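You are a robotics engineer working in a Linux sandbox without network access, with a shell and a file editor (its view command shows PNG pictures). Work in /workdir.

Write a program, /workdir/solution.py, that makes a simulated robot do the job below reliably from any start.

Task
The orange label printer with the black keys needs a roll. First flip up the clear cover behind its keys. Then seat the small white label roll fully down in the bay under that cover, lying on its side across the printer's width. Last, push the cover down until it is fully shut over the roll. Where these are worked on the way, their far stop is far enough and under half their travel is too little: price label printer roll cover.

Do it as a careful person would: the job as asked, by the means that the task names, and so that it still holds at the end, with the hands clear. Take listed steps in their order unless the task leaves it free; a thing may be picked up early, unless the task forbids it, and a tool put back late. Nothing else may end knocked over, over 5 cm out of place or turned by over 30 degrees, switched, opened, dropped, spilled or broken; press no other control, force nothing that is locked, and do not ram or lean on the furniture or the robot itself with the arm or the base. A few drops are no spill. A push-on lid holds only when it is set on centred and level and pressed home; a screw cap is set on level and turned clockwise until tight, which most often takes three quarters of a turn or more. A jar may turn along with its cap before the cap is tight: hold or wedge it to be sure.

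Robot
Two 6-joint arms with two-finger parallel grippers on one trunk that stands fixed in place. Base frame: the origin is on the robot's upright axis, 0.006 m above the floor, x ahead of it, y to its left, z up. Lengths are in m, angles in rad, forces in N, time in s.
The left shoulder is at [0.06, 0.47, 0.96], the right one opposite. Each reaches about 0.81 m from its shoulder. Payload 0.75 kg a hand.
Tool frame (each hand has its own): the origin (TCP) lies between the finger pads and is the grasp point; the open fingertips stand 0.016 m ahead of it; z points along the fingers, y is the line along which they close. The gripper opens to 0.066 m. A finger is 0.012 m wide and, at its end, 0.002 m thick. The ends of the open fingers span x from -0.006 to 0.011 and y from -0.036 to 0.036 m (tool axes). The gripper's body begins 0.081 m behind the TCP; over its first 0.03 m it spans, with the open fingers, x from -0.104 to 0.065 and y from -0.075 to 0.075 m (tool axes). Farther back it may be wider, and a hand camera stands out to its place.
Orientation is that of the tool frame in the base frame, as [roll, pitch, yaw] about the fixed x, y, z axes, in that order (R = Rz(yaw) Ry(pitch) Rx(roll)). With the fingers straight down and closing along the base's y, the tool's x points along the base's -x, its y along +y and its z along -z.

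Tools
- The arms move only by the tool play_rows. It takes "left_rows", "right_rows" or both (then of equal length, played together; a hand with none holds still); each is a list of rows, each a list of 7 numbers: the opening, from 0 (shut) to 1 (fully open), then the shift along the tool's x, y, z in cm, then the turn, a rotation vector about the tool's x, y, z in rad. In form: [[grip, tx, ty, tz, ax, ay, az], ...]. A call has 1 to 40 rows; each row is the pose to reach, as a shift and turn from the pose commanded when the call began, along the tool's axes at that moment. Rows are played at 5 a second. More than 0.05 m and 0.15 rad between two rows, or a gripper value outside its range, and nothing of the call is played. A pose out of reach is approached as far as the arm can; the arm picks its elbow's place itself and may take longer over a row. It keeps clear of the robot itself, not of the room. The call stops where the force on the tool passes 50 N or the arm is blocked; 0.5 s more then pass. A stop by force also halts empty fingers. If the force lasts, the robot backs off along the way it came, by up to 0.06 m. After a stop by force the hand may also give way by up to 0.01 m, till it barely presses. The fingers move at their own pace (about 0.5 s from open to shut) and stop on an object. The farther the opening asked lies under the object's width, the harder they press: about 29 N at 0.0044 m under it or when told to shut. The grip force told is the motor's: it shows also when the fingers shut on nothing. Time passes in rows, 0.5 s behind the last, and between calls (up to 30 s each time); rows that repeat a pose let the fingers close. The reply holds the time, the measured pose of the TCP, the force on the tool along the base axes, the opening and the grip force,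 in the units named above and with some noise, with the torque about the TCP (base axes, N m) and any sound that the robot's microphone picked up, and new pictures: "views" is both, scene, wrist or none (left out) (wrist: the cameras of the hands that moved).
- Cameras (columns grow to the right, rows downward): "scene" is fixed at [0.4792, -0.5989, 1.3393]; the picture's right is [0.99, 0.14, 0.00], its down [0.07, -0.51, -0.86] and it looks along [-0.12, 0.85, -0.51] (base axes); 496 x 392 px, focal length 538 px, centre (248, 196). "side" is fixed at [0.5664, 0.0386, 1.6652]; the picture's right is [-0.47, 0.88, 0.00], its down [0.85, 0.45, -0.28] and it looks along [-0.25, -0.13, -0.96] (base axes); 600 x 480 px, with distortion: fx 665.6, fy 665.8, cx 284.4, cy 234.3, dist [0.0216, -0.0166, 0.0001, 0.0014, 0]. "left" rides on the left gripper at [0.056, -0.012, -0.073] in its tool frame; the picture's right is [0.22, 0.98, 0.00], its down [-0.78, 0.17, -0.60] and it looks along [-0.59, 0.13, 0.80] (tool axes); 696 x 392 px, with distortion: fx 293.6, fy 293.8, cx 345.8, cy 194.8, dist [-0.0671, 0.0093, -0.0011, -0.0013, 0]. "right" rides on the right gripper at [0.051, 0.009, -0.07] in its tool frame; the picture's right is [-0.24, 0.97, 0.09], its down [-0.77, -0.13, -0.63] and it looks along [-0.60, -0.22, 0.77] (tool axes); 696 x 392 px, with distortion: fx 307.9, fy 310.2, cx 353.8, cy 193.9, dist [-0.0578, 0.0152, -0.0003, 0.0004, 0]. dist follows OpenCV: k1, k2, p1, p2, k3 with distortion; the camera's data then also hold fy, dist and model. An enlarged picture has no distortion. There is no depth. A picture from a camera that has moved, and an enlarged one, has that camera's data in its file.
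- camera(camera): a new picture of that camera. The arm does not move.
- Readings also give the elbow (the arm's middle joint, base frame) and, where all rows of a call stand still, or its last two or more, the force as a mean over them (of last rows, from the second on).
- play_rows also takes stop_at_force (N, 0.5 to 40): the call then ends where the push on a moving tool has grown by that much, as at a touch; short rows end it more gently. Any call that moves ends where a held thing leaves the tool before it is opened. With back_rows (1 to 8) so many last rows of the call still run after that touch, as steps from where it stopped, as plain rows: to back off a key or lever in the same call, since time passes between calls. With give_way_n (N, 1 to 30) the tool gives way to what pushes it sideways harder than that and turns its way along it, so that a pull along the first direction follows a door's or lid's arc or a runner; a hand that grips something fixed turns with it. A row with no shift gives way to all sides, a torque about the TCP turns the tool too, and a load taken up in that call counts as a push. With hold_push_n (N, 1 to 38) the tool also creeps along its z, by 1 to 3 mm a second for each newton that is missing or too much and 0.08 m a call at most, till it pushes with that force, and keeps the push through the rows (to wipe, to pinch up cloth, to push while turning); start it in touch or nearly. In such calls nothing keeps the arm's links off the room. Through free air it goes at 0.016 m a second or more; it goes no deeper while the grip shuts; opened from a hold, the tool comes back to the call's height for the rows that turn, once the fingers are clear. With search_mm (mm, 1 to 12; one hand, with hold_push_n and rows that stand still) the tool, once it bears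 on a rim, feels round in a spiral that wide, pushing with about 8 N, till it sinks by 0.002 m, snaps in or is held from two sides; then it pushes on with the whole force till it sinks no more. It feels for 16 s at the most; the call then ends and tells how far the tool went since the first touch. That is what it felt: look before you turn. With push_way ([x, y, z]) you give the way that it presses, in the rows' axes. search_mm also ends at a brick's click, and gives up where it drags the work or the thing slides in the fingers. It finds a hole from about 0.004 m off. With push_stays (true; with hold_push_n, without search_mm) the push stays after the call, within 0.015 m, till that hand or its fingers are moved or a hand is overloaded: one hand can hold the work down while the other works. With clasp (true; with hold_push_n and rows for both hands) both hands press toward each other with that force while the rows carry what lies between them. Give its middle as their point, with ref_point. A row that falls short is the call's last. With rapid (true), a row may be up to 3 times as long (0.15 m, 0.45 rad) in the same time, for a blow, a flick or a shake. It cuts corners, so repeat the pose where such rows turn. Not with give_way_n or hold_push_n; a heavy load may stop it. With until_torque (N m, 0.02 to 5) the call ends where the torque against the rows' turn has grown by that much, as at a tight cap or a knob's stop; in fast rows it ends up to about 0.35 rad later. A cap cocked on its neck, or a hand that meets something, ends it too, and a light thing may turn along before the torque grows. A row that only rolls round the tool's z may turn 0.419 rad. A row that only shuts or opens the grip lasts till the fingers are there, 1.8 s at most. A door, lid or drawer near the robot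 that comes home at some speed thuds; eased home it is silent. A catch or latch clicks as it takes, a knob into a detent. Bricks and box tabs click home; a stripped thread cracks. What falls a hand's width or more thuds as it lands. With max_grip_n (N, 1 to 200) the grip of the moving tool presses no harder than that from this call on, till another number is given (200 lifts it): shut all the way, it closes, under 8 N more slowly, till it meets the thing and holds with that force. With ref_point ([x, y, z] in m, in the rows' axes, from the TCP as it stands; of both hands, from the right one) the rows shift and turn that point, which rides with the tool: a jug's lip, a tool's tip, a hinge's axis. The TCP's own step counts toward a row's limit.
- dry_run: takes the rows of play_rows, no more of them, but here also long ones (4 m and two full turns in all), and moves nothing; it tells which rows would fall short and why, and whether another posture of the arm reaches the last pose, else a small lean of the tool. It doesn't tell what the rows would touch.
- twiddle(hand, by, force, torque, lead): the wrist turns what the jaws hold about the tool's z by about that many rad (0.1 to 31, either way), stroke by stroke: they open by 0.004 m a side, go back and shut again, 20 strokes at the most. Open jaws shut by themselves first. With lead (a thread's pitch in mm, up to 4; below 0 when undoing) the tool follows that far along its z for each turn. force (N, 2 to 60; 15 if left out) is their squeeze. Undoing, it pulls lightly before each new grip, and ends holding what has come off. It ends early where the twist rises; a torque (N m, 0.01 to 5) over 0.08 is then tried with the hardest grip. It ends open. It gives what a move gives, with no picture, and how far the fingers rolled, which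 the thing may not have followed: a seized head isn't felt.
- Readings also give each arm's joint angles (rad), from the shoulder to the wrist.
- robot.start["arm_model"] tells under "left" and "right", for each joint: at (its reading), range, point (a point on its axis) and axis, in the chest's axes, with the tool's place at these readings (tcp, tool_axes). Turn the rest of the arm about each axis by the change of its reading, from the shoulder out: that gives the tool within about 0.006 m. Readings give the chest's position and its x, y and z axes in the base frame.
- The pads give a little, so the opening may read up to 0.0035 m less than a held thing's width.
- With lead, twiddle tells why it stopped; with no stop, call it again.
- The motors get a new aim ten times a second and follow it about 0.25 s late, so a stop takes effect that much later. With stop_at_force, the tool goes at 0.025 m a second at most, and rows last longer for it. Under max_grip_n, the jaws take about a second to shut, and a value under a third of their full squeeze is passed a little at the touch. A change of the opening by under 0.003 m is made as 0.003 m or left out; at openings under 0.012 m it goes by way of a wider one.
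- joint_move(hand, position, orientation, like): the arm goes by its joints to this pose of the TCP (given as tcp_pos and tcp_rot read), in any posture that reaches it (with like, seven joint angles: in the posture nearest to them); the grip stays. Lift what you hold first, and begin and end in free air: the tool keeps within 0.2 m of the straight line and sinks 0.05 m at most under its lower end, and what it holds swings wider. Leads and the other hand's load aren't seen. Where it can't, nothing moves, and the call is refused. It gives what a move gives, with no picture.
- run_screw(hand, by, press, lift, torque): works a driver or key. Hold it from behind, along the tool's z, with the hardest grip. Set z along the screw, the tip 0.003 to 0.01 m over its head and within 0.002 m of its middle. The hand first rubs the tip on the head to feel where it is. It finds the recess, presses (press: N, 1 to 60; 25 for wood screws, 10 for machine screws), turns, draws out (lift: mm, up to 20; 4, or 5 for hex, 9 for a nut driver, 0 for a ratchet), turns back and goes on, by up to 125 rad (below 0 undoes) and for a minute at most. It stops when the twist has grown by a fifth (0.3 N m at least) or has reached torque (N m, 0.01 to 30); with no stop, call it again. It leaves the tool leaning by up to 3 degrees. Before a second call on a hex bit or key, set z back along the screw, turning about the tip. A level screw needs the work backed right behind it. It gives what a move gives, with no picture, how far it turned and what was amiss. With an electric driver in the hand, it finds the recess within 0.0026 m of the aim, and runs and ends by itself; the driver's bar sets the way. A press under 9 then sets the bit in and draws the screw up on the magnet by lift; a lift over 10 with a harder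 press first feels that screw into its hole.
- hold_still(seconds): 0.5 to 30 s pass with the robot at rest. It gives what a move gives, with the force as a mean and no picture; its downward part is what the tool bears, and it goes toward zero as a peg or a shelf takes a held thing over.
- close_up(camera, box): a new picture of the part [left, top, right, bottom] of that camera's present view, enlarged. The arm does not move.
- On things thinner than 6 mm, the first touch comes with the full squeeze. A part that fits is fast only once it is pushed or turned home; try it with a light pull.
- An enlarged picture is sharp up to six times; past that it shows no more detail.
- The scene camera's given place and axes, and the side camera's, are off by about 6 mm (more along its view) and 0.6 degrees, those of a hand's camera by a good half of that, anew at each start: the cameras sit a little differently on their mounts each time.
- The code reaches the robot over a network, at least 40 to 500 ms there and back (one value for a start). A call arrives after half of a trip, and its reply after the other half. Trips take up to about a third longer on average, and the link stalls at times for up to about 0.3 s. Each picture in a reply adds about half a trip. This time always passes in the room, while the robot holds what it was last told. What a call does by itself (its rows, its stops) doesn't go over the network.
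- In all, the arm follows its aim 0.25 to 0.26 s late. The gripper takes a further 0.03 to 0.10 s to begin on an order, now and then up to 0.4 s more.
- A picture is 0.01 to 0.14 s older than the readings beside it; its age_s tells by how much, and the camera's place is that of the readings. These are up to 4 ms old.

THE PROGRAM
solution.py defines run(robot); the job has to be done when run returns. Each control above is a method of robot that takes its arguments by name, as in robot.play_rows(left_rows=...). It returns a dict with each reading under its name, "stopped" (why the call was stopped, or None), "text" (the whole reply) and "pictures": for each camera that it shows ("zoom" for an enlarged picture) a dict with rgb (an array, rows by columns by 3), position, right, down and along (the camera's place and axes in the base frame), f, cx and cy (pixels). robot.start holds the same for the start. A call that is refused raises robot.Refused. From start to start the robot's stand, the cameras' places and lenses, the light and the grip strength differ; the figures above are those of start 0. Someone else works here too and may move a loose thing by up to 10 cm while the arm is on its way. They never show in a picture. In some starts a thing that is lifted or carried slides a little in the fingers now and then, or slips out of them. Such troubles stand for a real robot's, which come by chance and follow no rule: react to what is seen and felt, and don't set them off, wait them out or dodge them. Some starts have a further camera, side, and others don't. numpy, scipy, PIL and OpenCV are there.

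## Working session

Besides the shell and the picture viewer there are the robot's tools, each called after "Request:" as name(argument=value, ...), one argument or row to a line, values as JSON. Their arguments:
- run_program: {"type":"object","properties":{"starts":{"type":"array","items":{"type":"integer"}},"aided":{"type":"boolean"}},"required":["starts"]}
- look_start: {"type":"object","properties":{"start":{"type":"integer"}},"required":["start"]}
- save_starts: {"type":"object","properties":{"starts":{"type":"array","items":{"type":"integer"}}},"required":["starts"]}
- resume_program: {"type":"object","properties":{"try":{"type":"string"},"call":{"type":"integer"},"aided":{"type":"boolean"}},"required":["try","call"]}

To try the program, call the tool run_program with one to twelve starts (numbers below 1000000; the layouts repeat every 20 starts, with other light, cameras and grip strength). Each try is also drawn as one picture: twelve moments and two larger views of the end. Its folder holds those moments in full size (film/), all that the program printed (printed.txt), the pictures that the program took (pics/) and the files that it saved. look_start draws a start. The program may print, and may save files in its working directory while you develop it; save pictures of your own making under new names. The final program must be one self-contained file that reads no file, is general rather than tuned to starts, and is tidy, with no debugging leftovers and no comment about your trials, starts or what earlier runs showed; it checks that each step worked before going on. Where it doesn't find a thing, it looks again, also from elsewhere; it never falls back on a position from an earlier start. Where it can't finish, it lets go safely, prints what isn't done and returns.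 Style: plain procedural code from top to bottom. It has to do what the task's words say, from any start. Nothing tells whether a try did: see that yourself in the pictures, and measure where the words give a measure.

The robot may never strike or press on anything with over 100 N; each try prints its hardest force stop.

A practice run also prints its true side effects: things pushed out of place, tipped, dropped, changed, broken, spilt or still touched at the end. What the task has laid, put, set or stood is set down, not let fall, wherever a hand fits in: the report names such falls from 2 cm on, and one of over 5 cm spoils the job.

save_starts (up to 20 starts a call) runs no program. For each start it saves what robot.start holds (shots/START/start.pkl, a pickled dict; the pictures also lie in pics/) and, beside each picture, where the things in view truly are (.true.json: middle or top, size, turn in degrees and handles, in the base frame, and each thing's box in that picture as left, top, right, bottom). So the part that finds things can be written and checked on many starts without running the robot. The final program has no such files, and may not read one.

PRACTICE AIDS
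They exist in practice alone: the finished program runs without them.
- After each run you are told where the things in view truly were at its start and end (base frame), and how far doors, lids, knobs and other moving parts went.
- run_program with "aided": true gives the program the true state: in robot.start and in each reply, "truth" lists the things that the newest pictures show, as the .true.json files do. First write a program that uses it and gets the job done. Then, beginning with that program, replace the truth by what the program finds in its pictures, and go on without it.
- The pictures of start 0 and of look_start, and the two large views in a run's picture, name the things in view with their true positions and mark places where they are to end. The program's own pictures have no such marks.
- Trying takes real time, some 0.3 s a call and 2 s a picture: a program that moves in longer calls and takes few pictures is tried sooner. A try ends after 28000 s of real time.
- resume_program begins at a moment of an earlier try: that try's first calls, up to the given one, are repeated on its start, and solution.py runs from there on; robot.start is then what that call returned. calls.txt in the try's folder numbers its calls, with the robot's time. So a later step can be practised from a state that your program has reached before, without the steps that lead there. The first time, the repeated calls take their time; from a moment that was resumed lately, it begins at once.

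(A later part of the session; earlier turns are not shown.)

Request:
run_program(
  starts=[243970,587711,91252,436893,778134,159375,864016,320657,695298,205939],
  aided=false,
)

```text
start 243970: the program ran to its end; ended at 167 s after 76 calls; force stops 0; side effects: none; picture: runs/028_start243970/film.png
truly, at the start (base frame, m): price label printer roll cover middle [0.472, -0.051, 0.874], turned to -0.0 degrees (shut 0.0, open 90.0); label roll middle [0.471, 0.091, 0.814], turned -96.0 degrees; label printer's roll bay top [0.477, -0.051, 0.85], turned -96.0 degrees; price label printer print key middle [0.336, -0.07, 0.828], slid to -0.0 (shut 0.0, open 0.002); price label printer nine key middle [0.356, -0.073, 0.833], slid to -0.0 (shut 0.0, open 0.002); price label printer six key middle [0.376, -0.075, 0.837], slid to -0.0 (shut 0.0, open 0.002); price label printer zero key middle [0.339, -0.037, 0.828], slid to -0.0 (shut 0.0, open 0.002); price label printer three key middle [0.395, -0.077, 0.842], slid to -0.0 (shut 0.0, open 0.002); price label printer eight key middle [0.359, -0.039, 0.833], slid to -0.0 (shut 0.0, open 0.002); price label printer five key middle [0.379, -0.041, 0.837], slid to -0.0 (shut 0.0, open 0.002); price label printer two key middle [0.399, -0.043, 0.842], slid to -0.0 (shut 0.0, open 0.002); price label printer clear key middle [0.343, -0.003, 0.828], slid to -0.0 (shut 0.0, open 0.002); price label printer seven key middle [0.363, -0.005, 0.833], slid to -0.0 (shut 0.0, open 0.002); price label printer four key middle [0.383, -0.007, 0.837], slid to -0.0 (shut 0.0, open 0.002); price label printer one key middle [0.403, -0.009, 0.842], slid to -0.0 (shut 0.0, open 0.002); price label printer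 middle [0.422, -0.045, 0.828], turned -96.0 degrees
truly, at the end (base frame, m): price label printer roll cover middle [0.473, -0.05, 0.874], turned to -0.0 degrees (shut 0.0, open 90.0); label roll middle [0.478, -0.051, 0.864], turned 173.0 degrees; label printer's roll bay top [0.477, -0.051, 0.85], turned -96.0 degrees; price label printer four key middle [0.383, -0.007, 0.837], slid to -0.0 (shut 0.0, open 0.002); price label printer one key middle [0.403, -0.009, 0.842], slid to -0.0 (shut 0.0, open 0.002); price label printer six key middle [0.376, -0.075, 0.837], slid to -0.0 (shut 0.0, open 0.002); price label printer three key middle [0.396, -0.077, 0.842], slid to -0.0 (shut 0.0, open 0.002); price label printer seven key middle [0.363, -0.005, 0.833], slid to -0.0 (shut 0.0, open 0.002); price label printer nine key middle [0.356, -0.073, 0.833], slid to -0.0 (shut 0.0, open 0.002); price label printer clear key middle [0.343, -0.003, 0.828], slid to -0.0 (shut 0.0, open 0.002); price label printer print key middle [0.336, -0.071, 0.828], slid to -0.0 (shut 0.0, open 0.002); price label printer five key middle [0.379, -0.041, 0.837], slid to -0.0 (shut 0.0, open 0.002); price label printer two key middle [0.399, -0.043, 0.842], slid to -0.0 (shut 0.0, open 0.002); price label printer eight key middle [0.359, -0.039, 0.833], slid to -0.0 (shut 0.0, open 0.002); price label printer zero key middle [0.34, -0.037, 0.828], slid to -0.0 (shut 0.0, open 0.002); price label printer middle [0.422, -0.045, 0.828], turned -96.0 degrees
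truly, parts that move: price label printer roll cover turns from 0 (shut) to 90 (open) degrees: -0 at the start, -0 to 89.6 on the way, -0 at the end; price label printer print key slides from 0 (shut) to 2 (open) mm: -0 at the start, -0 to -0 on the way, -0 at the end; price label printer nine key slides from 0 (shut) to 2 (open) mm: -0 at the start, -0 to -0 on the way, -0 at the end; price label printer six key slides from 0 (shut) to 2 (open) mm: -0 at the start, -0 to -0 on the way, -0 at the end; price label printer zero key slides from 0 (shut) to 2 (open) mm: -0 at the start, -0 to -0 on the way, -0 at the end; price label printer three key slides from 0 (shut) to 2 (open) mm: -0 at the start, -0 to -0 on the way, -0 at the end; price label printer eight key slides from 0 (shut) to 2 (open) mm: -0 at the start, -0 to -0 on the way, -0 at the end; price label printer five key slides from 0 (shut) to 2 (open) mm: -0 at the start, -0 to -0 on the way, -0 at the end
Done: the roll lies in its bay and the cover is shut.

start 587711: the program ran to its end; ended at 150 s after 75 calls; force stops 0; side effects: none; picture: runs/028_start587711/film.png
truly, at the start (base frame, m): price label printer roll cover middle [0.45, 0.005, 0.875], turned to -0.0 degrees (shut 0.0, open 90.0); label roll middle [0.43, 0.146, 0.815], turned -88.0 degrees; label printer's roll bay top [0.454, 0.006, 0.851], turned -88.0 degrees; price label printer nine key middle [0.337, -0.032, 0.833], slid to -0.0 (shut 0.0, open 0.002); price label printer print key middle [0.317, -0.033, 0.829], slid to -0.0 (shut 0.0, open 0.002); price label printer six key middle [0.357, -0.031, 0.838], slid to -0.0 (shut 0.0, open 0.002); price label printer three key middle [0.377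, -0.031, 0.843], slid to -0.0 (shut 0.0, open 0.002); price label printer eight key middle [0.336, 0.002, 0.833], slid to -0.0 (shut 0.0, open 0.002); price label printer zero key middle [0.316, 0.001, 0.829], slid to -0.0 (shut 0.0, open 0.002); price label printer five key middle [0.356, 0.003, 0.838], slid to -0.0 (shut 0.0, open 0.002); price label printer two key middle [0.376, 0.003, 0.843], slid to -0.0 (shut 0.0, open 0.002); price label printer seven key middle [0.335, 0.036, 0.833], slid to -0.0 (shut 0.0, open 0.002); price label printer clear key middle [0.315, 0.035, 0.829], slid to -0.0 (shut 0.0, open 0.002); price label printer four key middle [0.355, 0.037, 0.838], slid to -0.0 (shut 0.0, open 0.002); price label printer one key middle [0.375, 0.037, 0.843], slid to -0.0 (shut 0.0, open 0.002); price label printer middle [0.399, 0.004, 0.829], turned -88.0 degrees
truly, at the end (base frame, m): price label printer roll cover middle [0.451, 0.005, 0.875], turned to -0.0 degrees (shut 0.0, open 90.0); label roll middle [0.456, 0.006, 0.865], turned 2.0 degrees; label printer's roll bay top [0.455, 0.006, 0.851], turned -88.0 degrees; price label printer six key middle [0.358, -0.032, 0.838], slid to -0.0 (shut 0.0, open 0.002); price label printer three key middle [0.378, -0.031, 0.843], slid to -0.0 (shut 0.0, open 0.002); price label printer four key middle [0.356, 0.036, 0.838], slid to -0.0 (shut 0.0, open 0.002); price label printer one key middle [0.376, 0.037, 0.843], slid to -0.0 (shut 0.0, open 0.002); price label printer nine key middle [0.338, -0.032, 0.833], slid to -0.0 (shut 0.0, open 0.002); price label printer seven key middle [0.336, 0.036, 0.833], slid to -0.0 (shut 0.0, open 0.002); price label printer clear key middle [0.316, 0.035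, 0.829], slid to -0.0 (shut 0.0, open 0.002); price label printer print key middle [0.318, -0.033, 0.829], slid to -0.0 (shut 0.0, open 0.002); price label printer five key middle [0.357, 0.002, 0.838], slid to -0.0 (shut 0.0, open 0.002); price label printer two key middle [0.377, 0.003, 0.843], slid to -0.0 (shut 0.0, open 0.002); price label printer eight key middle [0.337, 0.002, 0.833], slid to -0.0 (shut 0.0, open 0.002); price label printer zero key middle [0.317, 0.001, 0.829], slid to -0.0 (shut 0.0, open 0.002); price label printer middle [0.4, 0.004, 0.829], turned -88.0 degrees
truly, parts that move: price label printer roll cover turns from 0 (shut) to 90 (open) degrees: -0 at the start, -0 to 90 on the way, -0 at the end; price label printer nine key slides from 0 (shut) to 2 (open) mm: -0 at the start, -0 to -0 on the way, -0 at the end; price label printer print key slides from 0 (shut) to 2 (open) mm: -0 at the start, -0 to -0 on the way, -0 at the end; price label printer six key slides from 0 (shut) to 2 (open) mm: -0 at the start, -0 to -0 on the way, -0 at the end; price label printer three key slides from 0 (shut) to 2 (open) mm: -0 at the start, -0 to -0 on the way, -0 at the end; price label printer eight key slides from 0 (shut) to 2 (open) mm: -0 at the start, -0 to -0 on the way, -0 at the end; price label printer zero key slides from 0 (shut) to 2 (open) mm: -0 at the start, -0 to -0 on the way, -0 at the end; price label printer five key slides from 0 (shut) to 2 (open) mm: -0 at the start, -0 to -0 on the way, -0 at the end
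Done: the roll lies in its bay and the cover is shut.

start 91252: the program ran to its end; ended at 167 s after 74 calls; force stops 0; side effects: none; picture: runs/028_start91252/film.png
truly, at the start (base frame, m): price label printer roll cover middle [0.48, -0.079, 0.879], turned to -0.0 degrees (shut 0.0, open 90.0); label roll middle [0.479, 0.063, 0.818], turned -96.0 degrees; label printer's roll bay top [0.484, -0.08, 0.855], turned -96.0 degrees; price label printer nine key middle [0.363, -0.101, 0.837], slid to -0.0 (shut 0.0, open 0.002); price label printer six key middle [0.383, -0.103, 0.842], slid to -0.0 (shut 0.0, open 0.002); price label printer print key middle [0.343, -0.099, 0.832], slid to -0.0 (shut 0.0, open 0.002); price label printer three key middle [0.403, -0.105, 0.847], slid to -0.0 (shut 0.0, open 0.002); price label printer eight key middle [0.367, -0.067, 0.837], slid to -0.0 (shut 0.0, open 0.002); price label printer five key middle [0.387, -0.069, 0.842], slid to -0.0 (shut 0.0, open 0.002); price label printer clear key middle [0.351, -0.031, 0.832], slid to -0.0 (shut 0.0, open 0.002); price label printer zero key middle [0.347, -0.065, 0.832], slid to -0.0 (shut 0.0, open 0.002); price label printer two key middle [0.407, -0.072, 0.847], slid to -0.0 (shut 0.0, open 0.002); price label printer seven key middle [0.371, -0.034, 0.837], slid to -0.0 (shut 0.0, open 0.002); price label printer four key middle [0.39, -0.036, 0.842], slid to -0.0 (shut 0.0, open 0.002); price label printer one key middle [0.41, -0.038, 0.847], slid to -0.0 (shut 0.0, open 0.002); price label printer middle [0.43, -0.074, 0.833], turned -96.0 degrees
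truly, at the end (base frame, m): price label printer roll cover middle [0.481, -0.079, 0.879], turned to -0.0 degrees (shut 0.0, open 90.0); label roll middle [0.485, -0.078, 0.869], turned -6.0 degrees; label printer's roll bay top [0.485, -0.08, 0.855], turned -96.0 degrees; price label printer six key middle [0.384, -0.104, 0.842], slid to -0.0 (shut 0.0, open 0.002); price label printer three key middle [0.404, -0.106, 0.847], slid to -0.0 (shut 0.0, open 0.002); price label printer nine key middle [0.364, -0.102, 0.837], slid to -0.0 (shut 0.0, open 0.002); price label printer four key middle [0.391, -0.036, 0.842], slid to -0.0 (shut 0.0, open 0.002); price label printer one key middle [0.411, -0.038, 0.847], slid to -0.0 (shut 0.0, open 0.002); price label printer seven key middle [0.371, -0.034, 0.837], slid to -0.0 (shut 0.0, open 0.002); price label printer print key middle [0.344, -0.1, 0.832], slid to -0.0 (shut 0.0, open 0.002); price label printer clear key middle [0.351, -0.032, 0.832], slid to -0.0 (shut 0.0, open 0.002); price label printer five key middle [0.387, -0.07, 0.842], slid to -0.0 (shut 0.0, open 0.002); price label printer two key middle [0.407, -0.072, 0.847], slid to -0.0 (shut 0.0, open 0.002); price label printer eight key middle [0.367, -0.068, 0.837], slid to -0.0 (shut 0.0, open 0.002); price label printer zero key middle [0.348, -0.066, 0.832], slid to -0.0 (shut 0.0, open 0.002); price label printer middle [0.43, -0.074, 0.833], turned -96.0 degrees
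truly, parts that move: price label printer roll cover turns from 0 (shut) to 90 (open) degrees: -0 at the start, -0 to 90 on the way, -0 at the end; price label printer nine key slides from 0 (shut) to 2 (open) mm: -0 at the start, -0 to -0 on the way, -0 at the end; price label printer six key slides from 0 (shut) to 2 (open) mm: -0 at the start, -0 to -0 on the way, -0 at the end; price label printer print key slides from 0 (shut) to 2 (open) mm: -0 at the start, -0 to -0 on the way, -0 at the end; price label printer three key slides from 0 (shut) to 2 (open) mm: -0 at the start, -0 to -0 on the way, -0 at the end; price label printer eight key slides from 0 (shut) to 2 (open) mm: -0 at the start, -0 to -0 on the way, -0 at the end; price label printer five key slides from 0 (shut) to 2 (open) mm: -0 at the start, -0 to -0 on the way, -0 at the end; price label printer clear key slides from 0 (shut) to 2 (open) mm: -0 at the start, -0 to -0 on the way, -0 at the end
Done: the roll lies in its bay and the cover is shut.

start 436893: the program ran to its end; ended at 157 s after 77 calls; force stops 0; side effects: none; picture: runs/028_start436893/film.png
truly, at the start (base frame, m): price label printer roll cover middle [0.431, -0.072, 0.87], turned to -0.0 degrees (shut 0.0, open 90.0); label roll middle [0.408, 0.068, 0.81], turned -87.0 degrees; label printer's roll bay top [0.436, -0.072, 0.846], turned -87.0 degrees; price label printer three key middle [0.359, -0.11, 0.838], slid to -0.0 (shut 0.0, open 0.002); price label printer six key middle [0.339, -0.111, 0.833], slid to -0.0 (shut 0.0, open 0.002); price label printer nine key middle [0.32, -0.112, 0.829], slid to -0.0 (shut 0.0, open 0.002); price label printer two key middle [0.358, -0.076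, 0.838], slid to -0.0 (shut 0.0, open 0.002); price label printer print key middle [0.3, -0.113, 0.824], slid to -0.0 (shut 0.0, open 0.002); price label printer five key middle [0.338, -0.077, 0.833], slid to -0.0 (shut 0.0, open 0.002); price label printer eight key middle [0.318, -0.078, 0.829], slid to -0.0 (shut 0.0, open 0.002); price label printer one key middle [0.356, -0.042, 0.838], slid to -0.0 (shut 0.0, open 0.002); price label printer four key middle [0.336, -0.043, 0.833], slid to -0.0 (shut 0.0, open 0.002); price label printer middle [0.381, -0.075, 0.824], turned -87.0 degrees; price label printer zero key middle [0.298, -0.079, 0.824], slid to -0.0 (shut 0.0, open 0.002); price label printer seven key middle [0.316, -0.044, 0.829], slid to -0.0 (shut 0.0, open 0.002); price label printer clear key middle [0.296, -0.045, 0.824], slid to -0.0 (shut 0.0, open 0.002)
truly, at the end (base frame, m): price label printer roll cover middle [0.431, -0.072, 0.87], turned to -0.0 degrees (shut 0.0, open 90.0); label roll middle [0.434, -0.071, 0.86], turned 4.0 degrees; label printer's roll bay top [0.435, -0.071, 0.846], turned -87.0 degrees; price label printer six key middle [0.339, -0.111, 0.833], slid to -0.0 (shut 0.0, open 0.002); price label printer three key middle [0.359, -0.11, 0.838], slid to -0.0 (shut 0.0, open 0.002); price label printer nine key middle [0.319, -0.112, 0.829], slid to -0.0 (shut 0.0, open 0.002); price label printer four key middle [0.335, -0.043, 0.833], slid to -0.0 (shut 0.0, open 0.002); price label printer one key middle [0.355, -0.042, 0.838], slid to -0.0 (shut 0.0, open 0.002); price label printer seven key middle [0.315, -0.045, 0.829], slid to -0.0 (shut 0.0, open 0.002); price label printer print key middle [0.299, -0.114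, 0.824], slid to -0.0 (shut 0.0, open 0.002); price label printer clear key middle [0.295, -0.046, 0.824], slid to -0.0 (shut 0.0, open 0.002); price label printer five key middle [0.337, -0.077, 0.833], slid to -0.0 (shut 0.0, open 0.002); price label printer two key middle [0.357, -0.076, 0.838], slid to -0.0 (shut 0.0, open 0.002); price label printer eight key middle [0.317, -0.078, 0.829], slid to -0.0 (shut 0.0, open 0.002); price label printer zero key middle [0.297, -0.08, 0.824], slid to -0.0 (shut 0.0, open 0.002); price label printer middle [0.38, -0.075, 0.824], turned -87.0 degrees
truly, parts that move: price label printer roll cover turns from 0 (shut) to 90 (open) degrees: -0 at the start, -0 to 90 on the way, -0 at the end; price label printer three key slides from 0 (shut) to 2 (open) mm: -0 at the start, -0 to -0 on the way, -0 at the end; price label printer six key slides from 0 (shut) to 2 (open) mm: -0 at the start, -0 to -0 on the way, -0 at the end; price label printer nine key slides from 0 (shut) to 2 (open) mm: -0 at the start, -0 to -0 on the way, -0 at the end; price label printer two key slides from 0 (shut) to 2 (open) mm: -0 at the start, -0 to -0 on the way, -0 at the end; price label printer print key slides from 0 (shut) to 2 (open) mm: -0 at the start, -0 to -0 on the way, -0 at the end; price label printer five key slides from 0 (shut) to 2 (open) mm: -0 at the start, -0 to -0 on the way, -0 at the end; price label printer eight key slides from 0 (shut) to 2 (open) mm: -0 at the start, -0 to -0 on the way, -0 at the end
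Done: the roll lies in its bay and the cover is shut.

start 778134: the program ran to its end; ended at 148 s after 78 calls; force stops 0; side effects: none; picture: runs/028_start778134/film.png
truly, at the start (base frame, m): price label printer roll cover middle [0.5, -0.118, 0.866], turned to -0.0 degrees (shut 0.0, open 90.0); label roll middle [0.496, 0.024, 0.806], turned -95.0 degrees; label printer's roll bay top [0.504, -0.119, 0.842], turned -95.0 degrees; price label printer clear key middle [0.369, -0.073, 0.82], slid to -0.0 (shut 0.0, open 0.002); price label printer seven key middle [0.389, -0.074, 0.824], slid to -0.0 (shut 0.0, open 0.002); price label printer four key middle [0.409, -0.076, 0.829], slid to -0.0 (shut 0.0, open 0.002); price label printer one key middle [0.429, -0.078, 0.834], slid to -0.0 (shut 0.0, open 0.002); price label printer zero key middle [0.366, -0.106, 0.82], slid to -0.0 (shut 0.0, open 0.002); price label printer eight key middle [0.386, -0.108, 0.824], slid to -0.0 (shut 0.0, open 0.002); price label printer five key middle [0.406, -0.11, 0.829], slid to -0.0 (shut 0.0, open 0.002); price label printer two key middle [0.426, -0.112, 0.834], slid to -0.0 (shut 0.0, open 0.002); price label printer print key middle [0.363, -0.14, 0.82], slid to -0.0 (shut 0.0, open 0.002); price label printer nine key middle [0.383, -0.142, 0.824], slid to -0.0 (shut 0.0, open 0.002); price label printer six key middle [0.403, -0.144, 0.829], slid to -0.0 (shut 0.0, open 0.002); price label printer three key middle [0.423, -0.146, 0.834], slid to -0.0 (shut 0.0, open 0.002); price label printer middle [0.449, -0.114, 0.82], turned -95.0 degrees
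truly, at the end (base frame, m): price label printer roll cover middle [0.5, -0.119, 0.866], turned to -0.0 degrees (shut 0.0, open 90.0); label roll middle [0.505, -0.119, 0.856], turned -6.0 degrees; label printer's roll bay top [0.504, -0.119, 0.842], turned -95.0 degrees; price label printer six key middle [0.403, -0.144, 0.829], slid to -0.0 (shut 0.0, open 0.002); price label printer three key middle [0.423, -0.146, 0.834], slid to -0.0 (shut 0.0, open 0.002); price label printer nine key middle [0.384, -0.143, 0.824], slid to -0.0 (shut 0.0, open 0.002); price label printer four key middle [0.409, -0.077, 0.829], slid to -0.0 (shut 0.0, open 0.002); price label printer one key middle [0.429, -0.078, 0.834], slid to -0.0 (shut 0.0, open 0.002); price label printer seven key middle [0.389, -0.075, 0.824], slid to -0.0 (shut 0.0, open 0.002); price label printer print key middle [0.364, -0.141, 0.82], slid to -0.0 (shut 0.0, open 0.002); price label printer clear key middle [0.369, -0.073, 0.82], slid to -0.0 (shut 0.0, open 0.002); price label printer five key middle [0.406, -0.111, 0.829], slid to -0.0 (shut 0.0, open 0.002); price label printer two key middle [0.426, -0.112, 0.834], slid to -0.0 (shut 0.0, open 0.002); price label printer eight key middle [0.386, -0.109, 0.824], slid to -0.0 (shut 0.0, open 0.002); price label printer zero key middle [0.366, -0.107, 0.82], slid to -0.0 (shut 0.0, open 0.002); price label printer middle [0.449, -0.114, 0.82], turned -95.0 degrees
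truly, parts that move: price label printer roll cover turns from 0 (shut) to 90 (open) degrees: -0 at the start, -0 to 90 on the way, -0 at the end; price label printer clear key slides from 0 (shut) to 2 (open) mm: -0 at the start, -0 to -0 on the way, -0 at the end; price label printer seven key slides from 0 (shut) to 2 (open) mm: -0 at the start, -0 to -0 on the way, -0 at the end; price label printer four key slides from 0 (shut) to 2 (open) mm: -0 at the start, -0 to -0 on the way, -0 at the end; price label printer one key slides from 0 (shut) to 2 (open) mm: -0 at the start, -0 to -0 on the way, -0 at the end; price label printer zero key slides from 0 (shut) to 2 (open) mm: -0 at the start, -0 to -0 on the way, -0 at the end; price label printer eight key slides from 0 (shut) to 2 (open) mm: -0 at the start, -0 to -0 on the way, -0 at the end; price label printer five key slides from 0 (shut) to 2 (open) mm: -0 at the start, -0 to -0 on the way, -0 at the end
Done: the roll lies in its bay and the cover is shut.

start 159375: the program ran to its end; ended at 181 s after 94 calls; force stops 0; side effects: none; picture: runs/028_start159375/film.png
truly, at the start (base frame, m): price label printer roll cover middle [0.438, -0.051, 0.868], turned to -0.0 degrees (shut 0.0, open 90.0); label roll middle [0.428, 0.091, 0.807], turned -92.0 degrees; label printer's roll bay top [0.442, -0.051, 0.844], turned -92.0 degrees; price label printer three key middle [0.363, -0.082, 0.835], slid to -0.0 (shut 0.0, open 0.002); price label printer six key middle [0.343, -0.081, 0.831], slid to -0.0 (shut 0.0, open 0.002); price label printer nine key middle [0.323, -0.08, 0.826], slid to -0.0 (shut 0.0, open 0.002); price label printer two key middle [0.364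, -0.048, 0.835], slid to -0.0 (shut 0.0, open 0.002); price label printer print key middle [0.303, -0.079, 0.821], slid to -0.0 (shut 0.0, open 0.002); price label printer five key middle [0.344, -0.047, 0.831], slid to -0.0 (shut 0.0, open 0.002); price label printer eight key middle [0.324, -0.046, 0.826], slid to -0.0 (shut 0.0, open 0.002); price label printer zero key middle [0.304, -0.045, 0.821], slid to -0.0 (shut 0.0, open 0.002); price label printer one key middle [0.366, -0.014, 0.835], slid to -0.0 (shut 0.0, open 0.002); price label printer four key middle [0.346, -0.013, 0.831], slid to -0.0 (shut 0.0, open 0.002); price label printer seven key middle [0.326, -0.012, 0.826], slid to -0.0 (shut 0.0, open 0.002); price label printer middle [0.387, -0.049, 0.821], turned -92.0 degrees; price label printer clear key middle [0.306, -0.011, 0.821], slid to -0.0 (shut 0.0, open 0.002)
truly, at the end (base frame, m): price label printer roll cover middle [0.436, -0.05, 0.868], turned to -0.0 degrees (shut 0.0, open 90.0); label roll middle [0.441, -0.049, 0.857], turned 178.0 degrees; label printer's roll bay top [0.441, -0.05, 0.844], turned -92.0 degrees; price label printer six key middle [0.342, -0.081, 0.831], slid to -0.0 (shut 0.0, open 0.002); price label printer three key middle [0.362, -0.081, 0.835], slid to -0.0 (shut 0.0, open 0.002); price label printer four key middle [0.344, -0.013, 0.831], slid to -0.0 (shut 0.0, open 0.002); price label printer one key middle [0.364, -0.013, 0.835], slid to -0.0 (shut 0.0, open 0.002); price label printer nine key middle [0.322, -0.08, 0.826], slid to -0.0 (shut 0.0, open 0.002); price label printer seven key middle [0.324, -0.012, 0.826], slid to -0.0 (shut 0.0, open 0.002); price label printer print key middle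 [0.302, -0.079, 0.821], slid to -0.0 (shut 0.0, open 0.002); price label printer clear key middle [0.304, -0.011, 0.821], slid to -0.0 (shut 0.0, open 0.002); price label printer five key middle [0.343, -0.047, 0.831], slid to -0.0 (shut 0.0, open 0.002); price label printer two key middle [0.363, -0.047, 0.835], slid to -0.0 (shut 0.0, open 0.002); price label printer eight key middle [0.323, -0.046, 0.826], slid to -0.0 (shut 0.0, open 0.002); price label printer zero key middle [0.303, -0.045, 0.821], slid to -0.0 (shut 0.0, open 0.002); price label printer middle [0.386, -0.048, 0.821], turned -92.0 degrees
truly, parts that move: price label printer roll cover turns from 0 (shut) to 90 (open) degrees: -0 at the start, -0 to 90 on the way, -0 at the end; price label printer three key slides from 0 (shut) to 2 (open) mm: -0 at the start, -0 to -0 on the way, -0 at the end; price label printer six key slides from 0 (shut) to 2 (open) mm: -0 at the start, -0 to -0 on the way, -0 at the end; price label printer nine key slides from 0 (shut) to 2 (open) mm: -0 at the start, -0 to -0 on the way, -0 at the end; price label printer two key slides from 0 (shut) to 2 (open) mm: -0 at the start, -0 to -0 on the way, -0 at the end; price label printer print key slides from 0 (shut) to 2 (open) mm: -0 at the start, -0 to -0 on the way, -0 at the end; price label printer five key slides from 0 (shut) to 2 (open) mm: -0 at the start, -0 to -0 on the way, -0 at the end; price label printer eight key slides from 0 (shut) to 2 (open) mm: -0 at the start, -0 to -0 on the way, -0 at the end
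Done: the roll lies in its bay and the cover is shut.

start 864016: the program ran to its end; ended at 148 s after 75 calls; force stops 0; side effects: none; picture: runs/028_start864016/film.png
truly, at the start (base frame, m): price label printer roll cover middle [0.487, -0.016, 0.867], turned to -0.0 degrees (shut 0.0, open 90.0); label roll middle [0.468, 0.125, 0.807], turned -88.0 degrees; label printer's roll bay top [0.492, -0.016, 0.843], turned -88.0 degrees; price label printer nine key middle [0.375, -0.053, 0.826], slid to -0.0 (shut 0.0, open 0.002); price label printer print key middle [0.355, -0.053, 0.821], slid to -0.0 (shut 0.0, open 0.002); price label printer six key middle [0.395, -0.052, 0.83], slid to -0.0 (shut 0.0, open 0.002); price label printer three key middle [0.415, -0.052, 0.835], slid to -0.0 (shut 0.0, open 0.002); price label printer eight key middle [0.374, -0.019, 0.826], slid to -0.0 (shut 0.0, open 0.002); price label printer zero key middle [0.354, -0.019, 0.821], slid to -0.0 (shut 0.0, open 0.002); price label printer five key middle [0.394, -0.018, 0.83], slid to -0.0 (shut 0.0, open 0.002); price label printer two key middle [0.414, -0.018, 0.835], slid to -0.0 (shut 0.0, open 0.002); price label printer clear key middle [0.353, 0.015, 0.821], slid to -0.0 (shut 0.0, open 0.002); price label printer seven key middle [0.373, 0.015, 0.826], slid to -0.0 (shut 0.0, open 0.002); price label printer four key middle [0.393, 0.016, 0.83], slid to -0.0 (shut 0.0, open 0.002); price label printer one key middle [0.413, 0.016, 0.835], slid to -0.0 (shut 0.0, open 0.002); price label printer middle [0.437, -0.017, 0.821], turned -88.0 degrees
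truly, at the end (base frame, m): price label printer roll cover middle [0.488, -0.016, 0.867], turned to -0.0 degrees (shut 0.0, open 90.0); label roll middle [0.492, -0.016, 0.857], turned 3.0 degrees; label printer's roll bay top [0.493, -0.016, 0.843], turned -88.0 degrees; price label printer four key middle [0.393, 0.014, 0.83], slid to -0.0 (shut 0.0, open 0.002); price label printer one key middle [0.413, 0.015, 0.835], slid to -0.0 (shut 0.0, open 0.002); price label printer six key middle [0.396, -0.054, 0.83], slid to -0.0 (shut 0.0, open 0.002); price label printer three key middle [0.416, -0.053, 0.835], slid to -0.0 (shut 0.0, open 0.002); price label printer seven key middle [0.373, 0.013, 0.826], slid to -0.0 (shut 0.0, open 0.002); price label printer nine key middle [0.376, -0.055, 0.826], slid to -0.0 (shut 0.0, open 0.002); price label printer clear key middle [0.353, 0.012, 0.821], slid to -0.0 (shut 0.0, open 0.002); price label printer print key middle [0.356, -0.056, 0.821], slid to -0.0 (shut 0.0, open 0.002); price label printer five key middle [0.395, -0.02, 0.83], slid to -0.0 (shut 0.0, open 0.002); price label printer two key middle [0.415, -0.019, 0.835], slid to -0.0 (shut 0.0, open 0.002); price label printer eight key middle [0.375, -0.021, 0.826], slid to -0.0 (shut 0.0, open 0.002); price label printer zero key middle [0.355, -0.022, 0.821], slid to -0.0 (shut 0.0, open 0.002); price label printer middle [0.438, -0.018, 0.821], turned -88.0 degrees
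truly, parts that move: price label printer roll cover turns from 0 (shut) to 90 (open) degrees: -0 at the start, -0 to 90 on the way, -0 at the end; price label printer nine key slides from 0 (shut) to 2 (open) mm: -0 at the start, -0 to -0 on the way, -0 at the end; price label printer print key slides from 0 (shut) to 2 (open) mm: -0 at the start, -0 to -0 on the way, -0 at the end; price label printer six key slides from 0 (shut) to 2 (open) mm: -0 at the start, -0 to -0 on the way, -0 at the end; price label printer three key slides from 0 (shut) to 2 (open) mm: -0 at the start, -0 to -0 on the way, -0 at the end; price label printer eight key slides from 0 (shut) to 2 (open) mm: -0 at the start, -0 to -0 on the way, -0 at the end; price label printer zero key slides from 0 (shut) to 2 (open) mm: -0 at the start, -0 to -0 on the way, -0 at the end; price label printer five key slides from 0 (shut) to 2 (open) mm: -0 at the start, -0 to -0 on the way, -0 at the end
Done: the roll lies in its bay and the cover is shut.

start 320657: the program ran to its end; ended at 173 s after 95 calls; force stops 0; side effects: none; picture: runs/028_start320657/film.png
truly, at the start (base frame, m): price label printer roll cover middle [0.428, -0.063, 0.878], turned to -0.0 degrees (shut 0.0, open 90.0); label roll middle [0.42, 0.079, 0.817], turned -93.0 degrees; label printer's roll bay top [0.433, -0.063, 0.854], turned -93.0 degrees; price label printer four key middle [0.337, -0.024, 0.841], slid to -0.0 (shut 0.0, open 0.002); price label printer one key middle [0.357, -0.025, 0.845], slid to -0.0 (shut 0.0, open 0.002); price label printer seven key middle [0.317, -0.023, 0.836], slid to -0.0 (shut 0.0, open 0.002); price label printer clear key middle [0.297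, -0.022, 0.831], slid to -0.0 (shut 0.0, open 0.002); price label printer six key middle [0.333, -0.092, 0.841], slid to -0.0 (shut 0.0, open 0.002); price label printer nine key middle [0.313, -0.091, 0.836], slid to -0.0 (shut 0.0, open 0.002); price label printer three key middle [0.353, -0.093, 0.845], slid to -0.0 (shut 0.0, open 0.002); price label printer print key middle [0.293, -0.09, 0.831], slid to -0.0 (shut 0.0, open 0.002); price label printer five key middle [0.335, -0.058, 0.841], slid to -0.0 (shut 0.0, open 0.002); price label printer two key middle [0.355, -0.059, 0.845], slid to -0.0 (shut 0.0, open 0.002); price label printer eight key middle [0.315, -0.057, 0.836], slid to -0.0 (shut 0.0, open 0.002); price label printer zero key middle [0.295, -0.056, 0.831], slid to -0.0 (shut 0.0, open 0.002); price label printer middle [0.378, -0.06, 0.831], turned -93.0 degrees
truly, at the end (base frame, m): price label printer roll cover middle [0.429, -0.063, 0.878], turned to -0.0 degrees (shut 0.0, open 90.0); label roll middle [0.434, -0.061, 0.867], turned -2.0 degrees; label printer's roll bay top [0.433, -0.063, 0.854], turned -93.0 degrees; price label printer six key middle [0.333, -0.092, 0.841], slid to -0.0 (shut 0.0, open 0.002); price label printer three key middle [0.353, -0.093, 0.845], slid to -0.0 (shut 0.0, open 0.002); price label printer nine key middle [0.314, -0.091, 0.836], slid to -0.0 (shut 0.0, open 0.002); price label printer four key middle [0.337, -0.024, 0.841], slid to -0.0 (shut 0.0, open 0.002); price label printer one key middle [0.357, -0.025, 0.845], slid to -0.0 (shut 0.0, open 0.002); price label printer print key middle [0.294, -0.09, 0.831], slid to -0.0 (shut 0.0, open 0.002); price label printer seven key middle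 [0.317, -0.023, 0.836], slid to -0.0 (shut 0.0, open 0.002); price label printer clear key middle [0.297, -0.022, 0.831], slid to -0.0 (shut 0.0, open 0.002); price label printer five key middle [0.335, -0.058, 0.841], slid to -0.0 (shut 0.0, open 0.002); price label printer two key middle [0.355, -0.059, 0.845], slid to -0.0 (shut 0.0, open 0.002); price label printer eight key middle [0.315, -0.057, 0.836], slid to -0.0 (shut 0.0, open 0.002); price label printer zero key middle [0.295, -0.056, 0.831], slid to -0.0 (shut 0.0, open 0.002); price label printer middle [0.378, -0.06, 0.831], turned -93.0 degrees
truly, parts that move: price label printer roll cover turns from 0 (shut) to 90 (open) degrees: -0 at the start, -0 to 90 on the way, -0 at the end; price label printer four key slides from 0 (shut) to 2 (open) mm: -0 at the start, -0 to -0 on the way, -0 at the end; price label printer one key slides from 0 (shut) to 2 (open) mm: -0 at the start, -0 to -0 on the way, -0 at the end; price label printer seven key slides from 0 (shut) to 2 (open) mm: -0 at the start, -0 to -0 on the way, -0 at the end; price label printer clear key slides from 0 (shut) to 2 (open) mm: -0 at the start, -0 to -0 on the way, -0 at the end; price label printer six key slides from 0 (shut) to 2 (open) mm: -0 at the start, -0 to -0 on the way, -0 at the end; price label printer nine key slides from 0 (shut) to 2 (open) mm: -0 at the start, -0 to -0 on the way, -0 at the end; price label printer three key slides from 0 (shut) to 2 (open) mm: -0 at the start, -0 to -0 on the way, -0 at the end
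Done: the roll lies in its bay and the cover is shut.

start 695298: the program ran to its end; ended at 167 s after 76 calls; force stops 0; side effects: none; picture: runs/028_start695298/film.png
truly, at the start (base frame, m): price label printer roll cover middle [0.483, -0.033, 0.866], turned to -0.0 degrees (shut 0.0, open 90.0); label roll middle [0.466, 0.108, 0.806], turned -89.0 degrees; label printer's roll bay top [0.488, -0.033, 0.842], turned -89.0 degrees; price label printer nine key middle [0.37, -0.069, 0.824], slid to -0.0 (shut 0.0, open 0.002); price label printer six key middle [0.39, -0.069, 0.829], slid to -0.0 (shut 0.0, open 0.002); price label printer print key middle [0.35, -0.069, 0.82], slid to -0.0 (shut 0.0, open 0.002); price label printer three key middle [0.41, -0.068, 0.834], slid to -0.0 (shut 0.0, open 0.002); price label printer eight key middle [0.37, -0.035, 0.824], slid to -0.0 (shut 0.0, open 0.002); price label printer five key middle [0.39, -0.035, 0.829], slid to -0.0 (shut 0.0, open 0.002); price label printer zero key middle [0.35, -0.035, 0.82], slid to -0.0 (shut 0.0, open 0.002); price label printer two key middle [0.41, -0.034, 0.834], slid to -0.0 (shut 0.0, open 0.002); price label printer seven key middle [0.369, -0.001, 0.824], slid to -0.0 (shut 0.0, open 0.002); price label printer four key middle [0.389, -0.001, 0.829], slid to -0.0 (shut 0.0, open 0.002); price label printer clear key middle [0.349, -0.001, 0.82], slid to -0.0 (shut 0.0, open 0.002); price label printer one key middle [0.409, 0.0, 0.834], slid to -0.0 (shut 0.0, open 0.002); price label printer middle [0.433, -0.034, 0.82], turned -89.0 degrees
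truly, at the end (base frame, m): price label printer roll cover middle [0.484, -0.034, 0.866], turned to -0.0 degrees (shut 0.0, open 90.0); label roll middle [0.489, -0.034, 0.856], turned -180.0 degrees; label printer's roll bay top [0.488, -0.033, 0.842], turned -89.0 degrees; price label printer six key middle [0.391, -0.069, 0.829], slid to -0.0 (shut 0.0, open 0.002); price label printer three key middle [0.411, -0.069, 0.834], slid to -0.0 (shut 0.0, open 0.002); price label printer four key middle [0.389, -0.002, 0.829], slid to -0.0 (shut 0.0, open 0.002); price label printer nine key middle [0.371, -0.07, 0.824], slid to -0.0 (shut 0.0, open 0.002); price label printer one key middle [0.409, -0.001, 0.834], slid to -0.0 (shut 0.0, open 0.002); price label printer seven key middle [0.369, -0.002, 0.824], slid to -0.0 (shut 0.0, open 0.002); price label printer print key middle [0.351, -0.07, 0.82], slid to -0.0 (shut 0.0, open 0.002); price label printer clear key middle [0.349, -0.002, 0.82], slid to -0.0 (shut 0.0, open 0.002); price label printer five key middle [0.39, -0.035, 0.829], slid to -0.0 (shut 0.0, open 0.002); price label printer two key middle [0.41, -0.035, 0.834], slid to -0.0 (shut 0.0, open 0.002); price label printer eight key middle [0.37, -0.036, 0.824], slid to -0.0 (shut 0.0, open 0.002); price label printer zero key middle [0.35, -0.036, 0.82], slid to -0.0 (shut 0.0, open 0.002); price label printer middle [0.433, -0.035, 0.82], turned -89.0 degrees
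truly, parts that move: price label printer roll cover turns from 0 (shut) to 90 (open) degrees: -0 at the start, -0 to 90 on the way, -0 at the end; price label printer nine key slides from 0 (shut) to 2 (open) mm: -0 at the start, -0 to -0 on the way, -0 at the end; price label printer six key slides from 0 (shut) to 2 (open) mm: -0 at the start, -0 to -0 on the way, -0 at the end; price label printer print key slides from 0 (shut) to 2 (open) mm: -0 at the start, -0 to -0 on the way, -0 at the end; price label printer three key slides from 0 (shut) to 2 (open) mm: -0 at the start, -0 to -0 on the way, -0 at the end; price label printer eight key slides from 0 (shut) to 2 (open) mm: -0 at the start, -0 to -0 on the way, -0 at the end; price label printer five key slides from 0 (shut) to 2 (open) mm: -0 at the start, -0 to -0 on the way, -0 at the end; price label printer zero key slides from 0 (shut) to 2 (open) mm: -0 at the start, -0 to -0 on the way, -0 at the end
Done: the roll lies in its bay and the cover is shut.

start 205939: the program ran to its end; ended at 160 s after 74 calls; force stops 0; side effects: none; picture: runs/028_start205939/film.png
truly, at the start (base frame, m): price label printer roll cover middle [0.47, -0.019, 0.878], turned to -0.0 degrees (shut 0.0, open 90.0); label roll middle [0.451, 0.122, 0.818], turned -88.0 degrees; label printer's roll bay top [0.474, -0.019, 0.854], turned -89.0 degrees; price label printer print key middle [0.337, -0.056, 0.832], slid to -0.0 (shut 0.0, open 0.002); price label printer nine key middle [0.357, -0.056, 0.836], slid to -0.0 (shut 0.0, open 0.002); price label printer clear key middle [0.335, 0.012, 0.832], slid to -0.0 (shut 0.0, open 0.002); price label printer seven key middle [0.355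, 0.012, 0.836], slid to -0.0 (shut 0.0, open 0.002); price label printer six key middle [0.377, -0.055, 0.841], slid to -0.0 (shut 0.0, open 0.002); price label printer four key middle [0.375, 0.013, 0.841], slid to -0.0 (shut 0.0, open 0.002); price label printer zero key middle [0.336, -0.022, 0.832], slid to -0.0 (shut 0.0, open 0.002); price label printer one key middle [0.395, 0.013, 0.846], slid to -0.0 (shut 0.0, open 0.002); price label printer eight key middle [0.356, -0.022, 0.836], slid to -0.0 (shut 0.0, open 0.002); price label printer three key middle [0.397, -0.055, 0.846], slid to -0.0 (shut 0.0, open 0.002); price label printer five key middle [0.376, -0.021, 0.841], slid to -0.0 (shut 0.0, open 0.002); price label printer two key middle [0.396, -0.021, 0.846], slid to -0.0 (shut 0.0, open 0.002); price label printer middle [0.419, -0.02, 0.832], turned -89.0 degrees
truly, at the end (base frame, m): price label printer roll cover middle [0.468, -0.018, 0.878], turned to -0.0 degrees (shut 0.0, open 90.0); label roll middle [0.473, -0.016, 0.868], turned -178.0 degrees; label printer's roll bay top [0.472, -0.018, 0.854], turned -88.0 degrees; price label printer four key middle [0.373, 0.013, 0.841], slid to -0.0 (shut 0.0, open 0.002); price label printer one key middle [0.393, 0.013, 0.846], slid to -0.0 (shut 0.0, open 0.002); price label printer seven key middle [0.353, 0.012, 0.836], slid to -0.0 (shut 0.0, open 0.002); price label printer six key middle [0.375, -0.055, 0.841], slid to -0.0 (shut 0.0, open 0.002); price label printer three key middle [0.395, -0.055, 0.846], slid to -0.0 (shut 0.0, open 0.002); price label printer nine key middle [0.355, -0.056, 0.836], slid to -0.0 (shut 0.0, open 0.002); price label printer clear key middle [0.333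, 0.011, 0.832], slid to -0.0 (shut 0.0, open 0.002); price label printer print key middle [0.335, -0.056, 0.832], slid to -0.0 (shut 0.0, open 0.002); price label printer five key middle [0.374, -0.021, 0.841], slid to -0.0 (shut 0.0, open 0.002); price label printer two key middle [0.394, -0.021, 0.846], slid to -0.0 (shut 0.0, open 0.002); price label printer eight key middle [0.354, -0.022, 0.836], slid to -0.0 (shut 0.0, open 0.002); price label printer zero key middle [0.334, -0.023, 0.832], slid to -0.0 (shut 0.0, open 0.002); price label printer middle [0.417, -0.02, 0.832], turned -88.0 degrees
truly, parts that move: price label printer roll cover turns from 0 (shut) to 90 (open) degrees: -0 at the start, -0 to 90 on the way, -0 at the end; price label printer print key slides from 0 (shut) to 2 (open) mm: -0 at the start, -0 to -0 on the way, -0 at the end; price label printer nine key slides from 0 (shut) to 2 (open) mm: -0 at the start, -0 to -0 on the way, -0 at the end; price label printer clear key slides from 0 (shut) to 2 (open) mm: -0 at the start, -0 to -0 on the way, -0 at the end; price label printer seven key slides from 0 (shut) to 2 (open) mm: -0 at the start, -0 to -0 on the way, -0 at the end; price label printer six key slides from 0 (shut) to 2 (open) mm: -0 at the start, -0 to -0 on the way, -0 at the end; price label printer four key slides from 0 (shut) to 2 (open) mm: -0 at the start, -0 to -0 on the way, -0 at the end; price label printer zero key slides from 0 (shut) to 2 (open) mm: -0 at the start, -0 to -0 on the way, -0 at the end
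Done: the roll lies in its bay and the cover is shut.
```

```bash
cd /workdir && for s in 864016 159375 320657; do echo "$s $(awk '{printf "%s", substr($4,1,1)}' runs/028_start$s/calls.txt)"; done; cat runs/027_*/printed.txt runs/028_*/printed.txt | sort | uniq -c; cmp solution.py runs/028_start205939/solution.py && cmp solution.py runs/027_start86401/solution.py && echo "tested file is on disk"
```

```text
864016 jjcpcpcppcpcppcpcpcpppppppppcpcpppppcpcppcpcppppcpcpccppppppcpcpcppppppppcc
159375 jjcpcpcpcppcpcppcpcpcpppppppppcpcpppppcpcppcpcppppcpcpccppppppcpcpcppppppppppcpcppppppppppppcc
320657 jjcpcpcppcpcppcpcpcpppppppppcpcpppppcpcpccppcpcppppcpcpccppppppcpcpcppppppppppcpcppppppppppppcc
     20 Done: the roll lies in its bay and the cover is shut.
tested file is on disk
```

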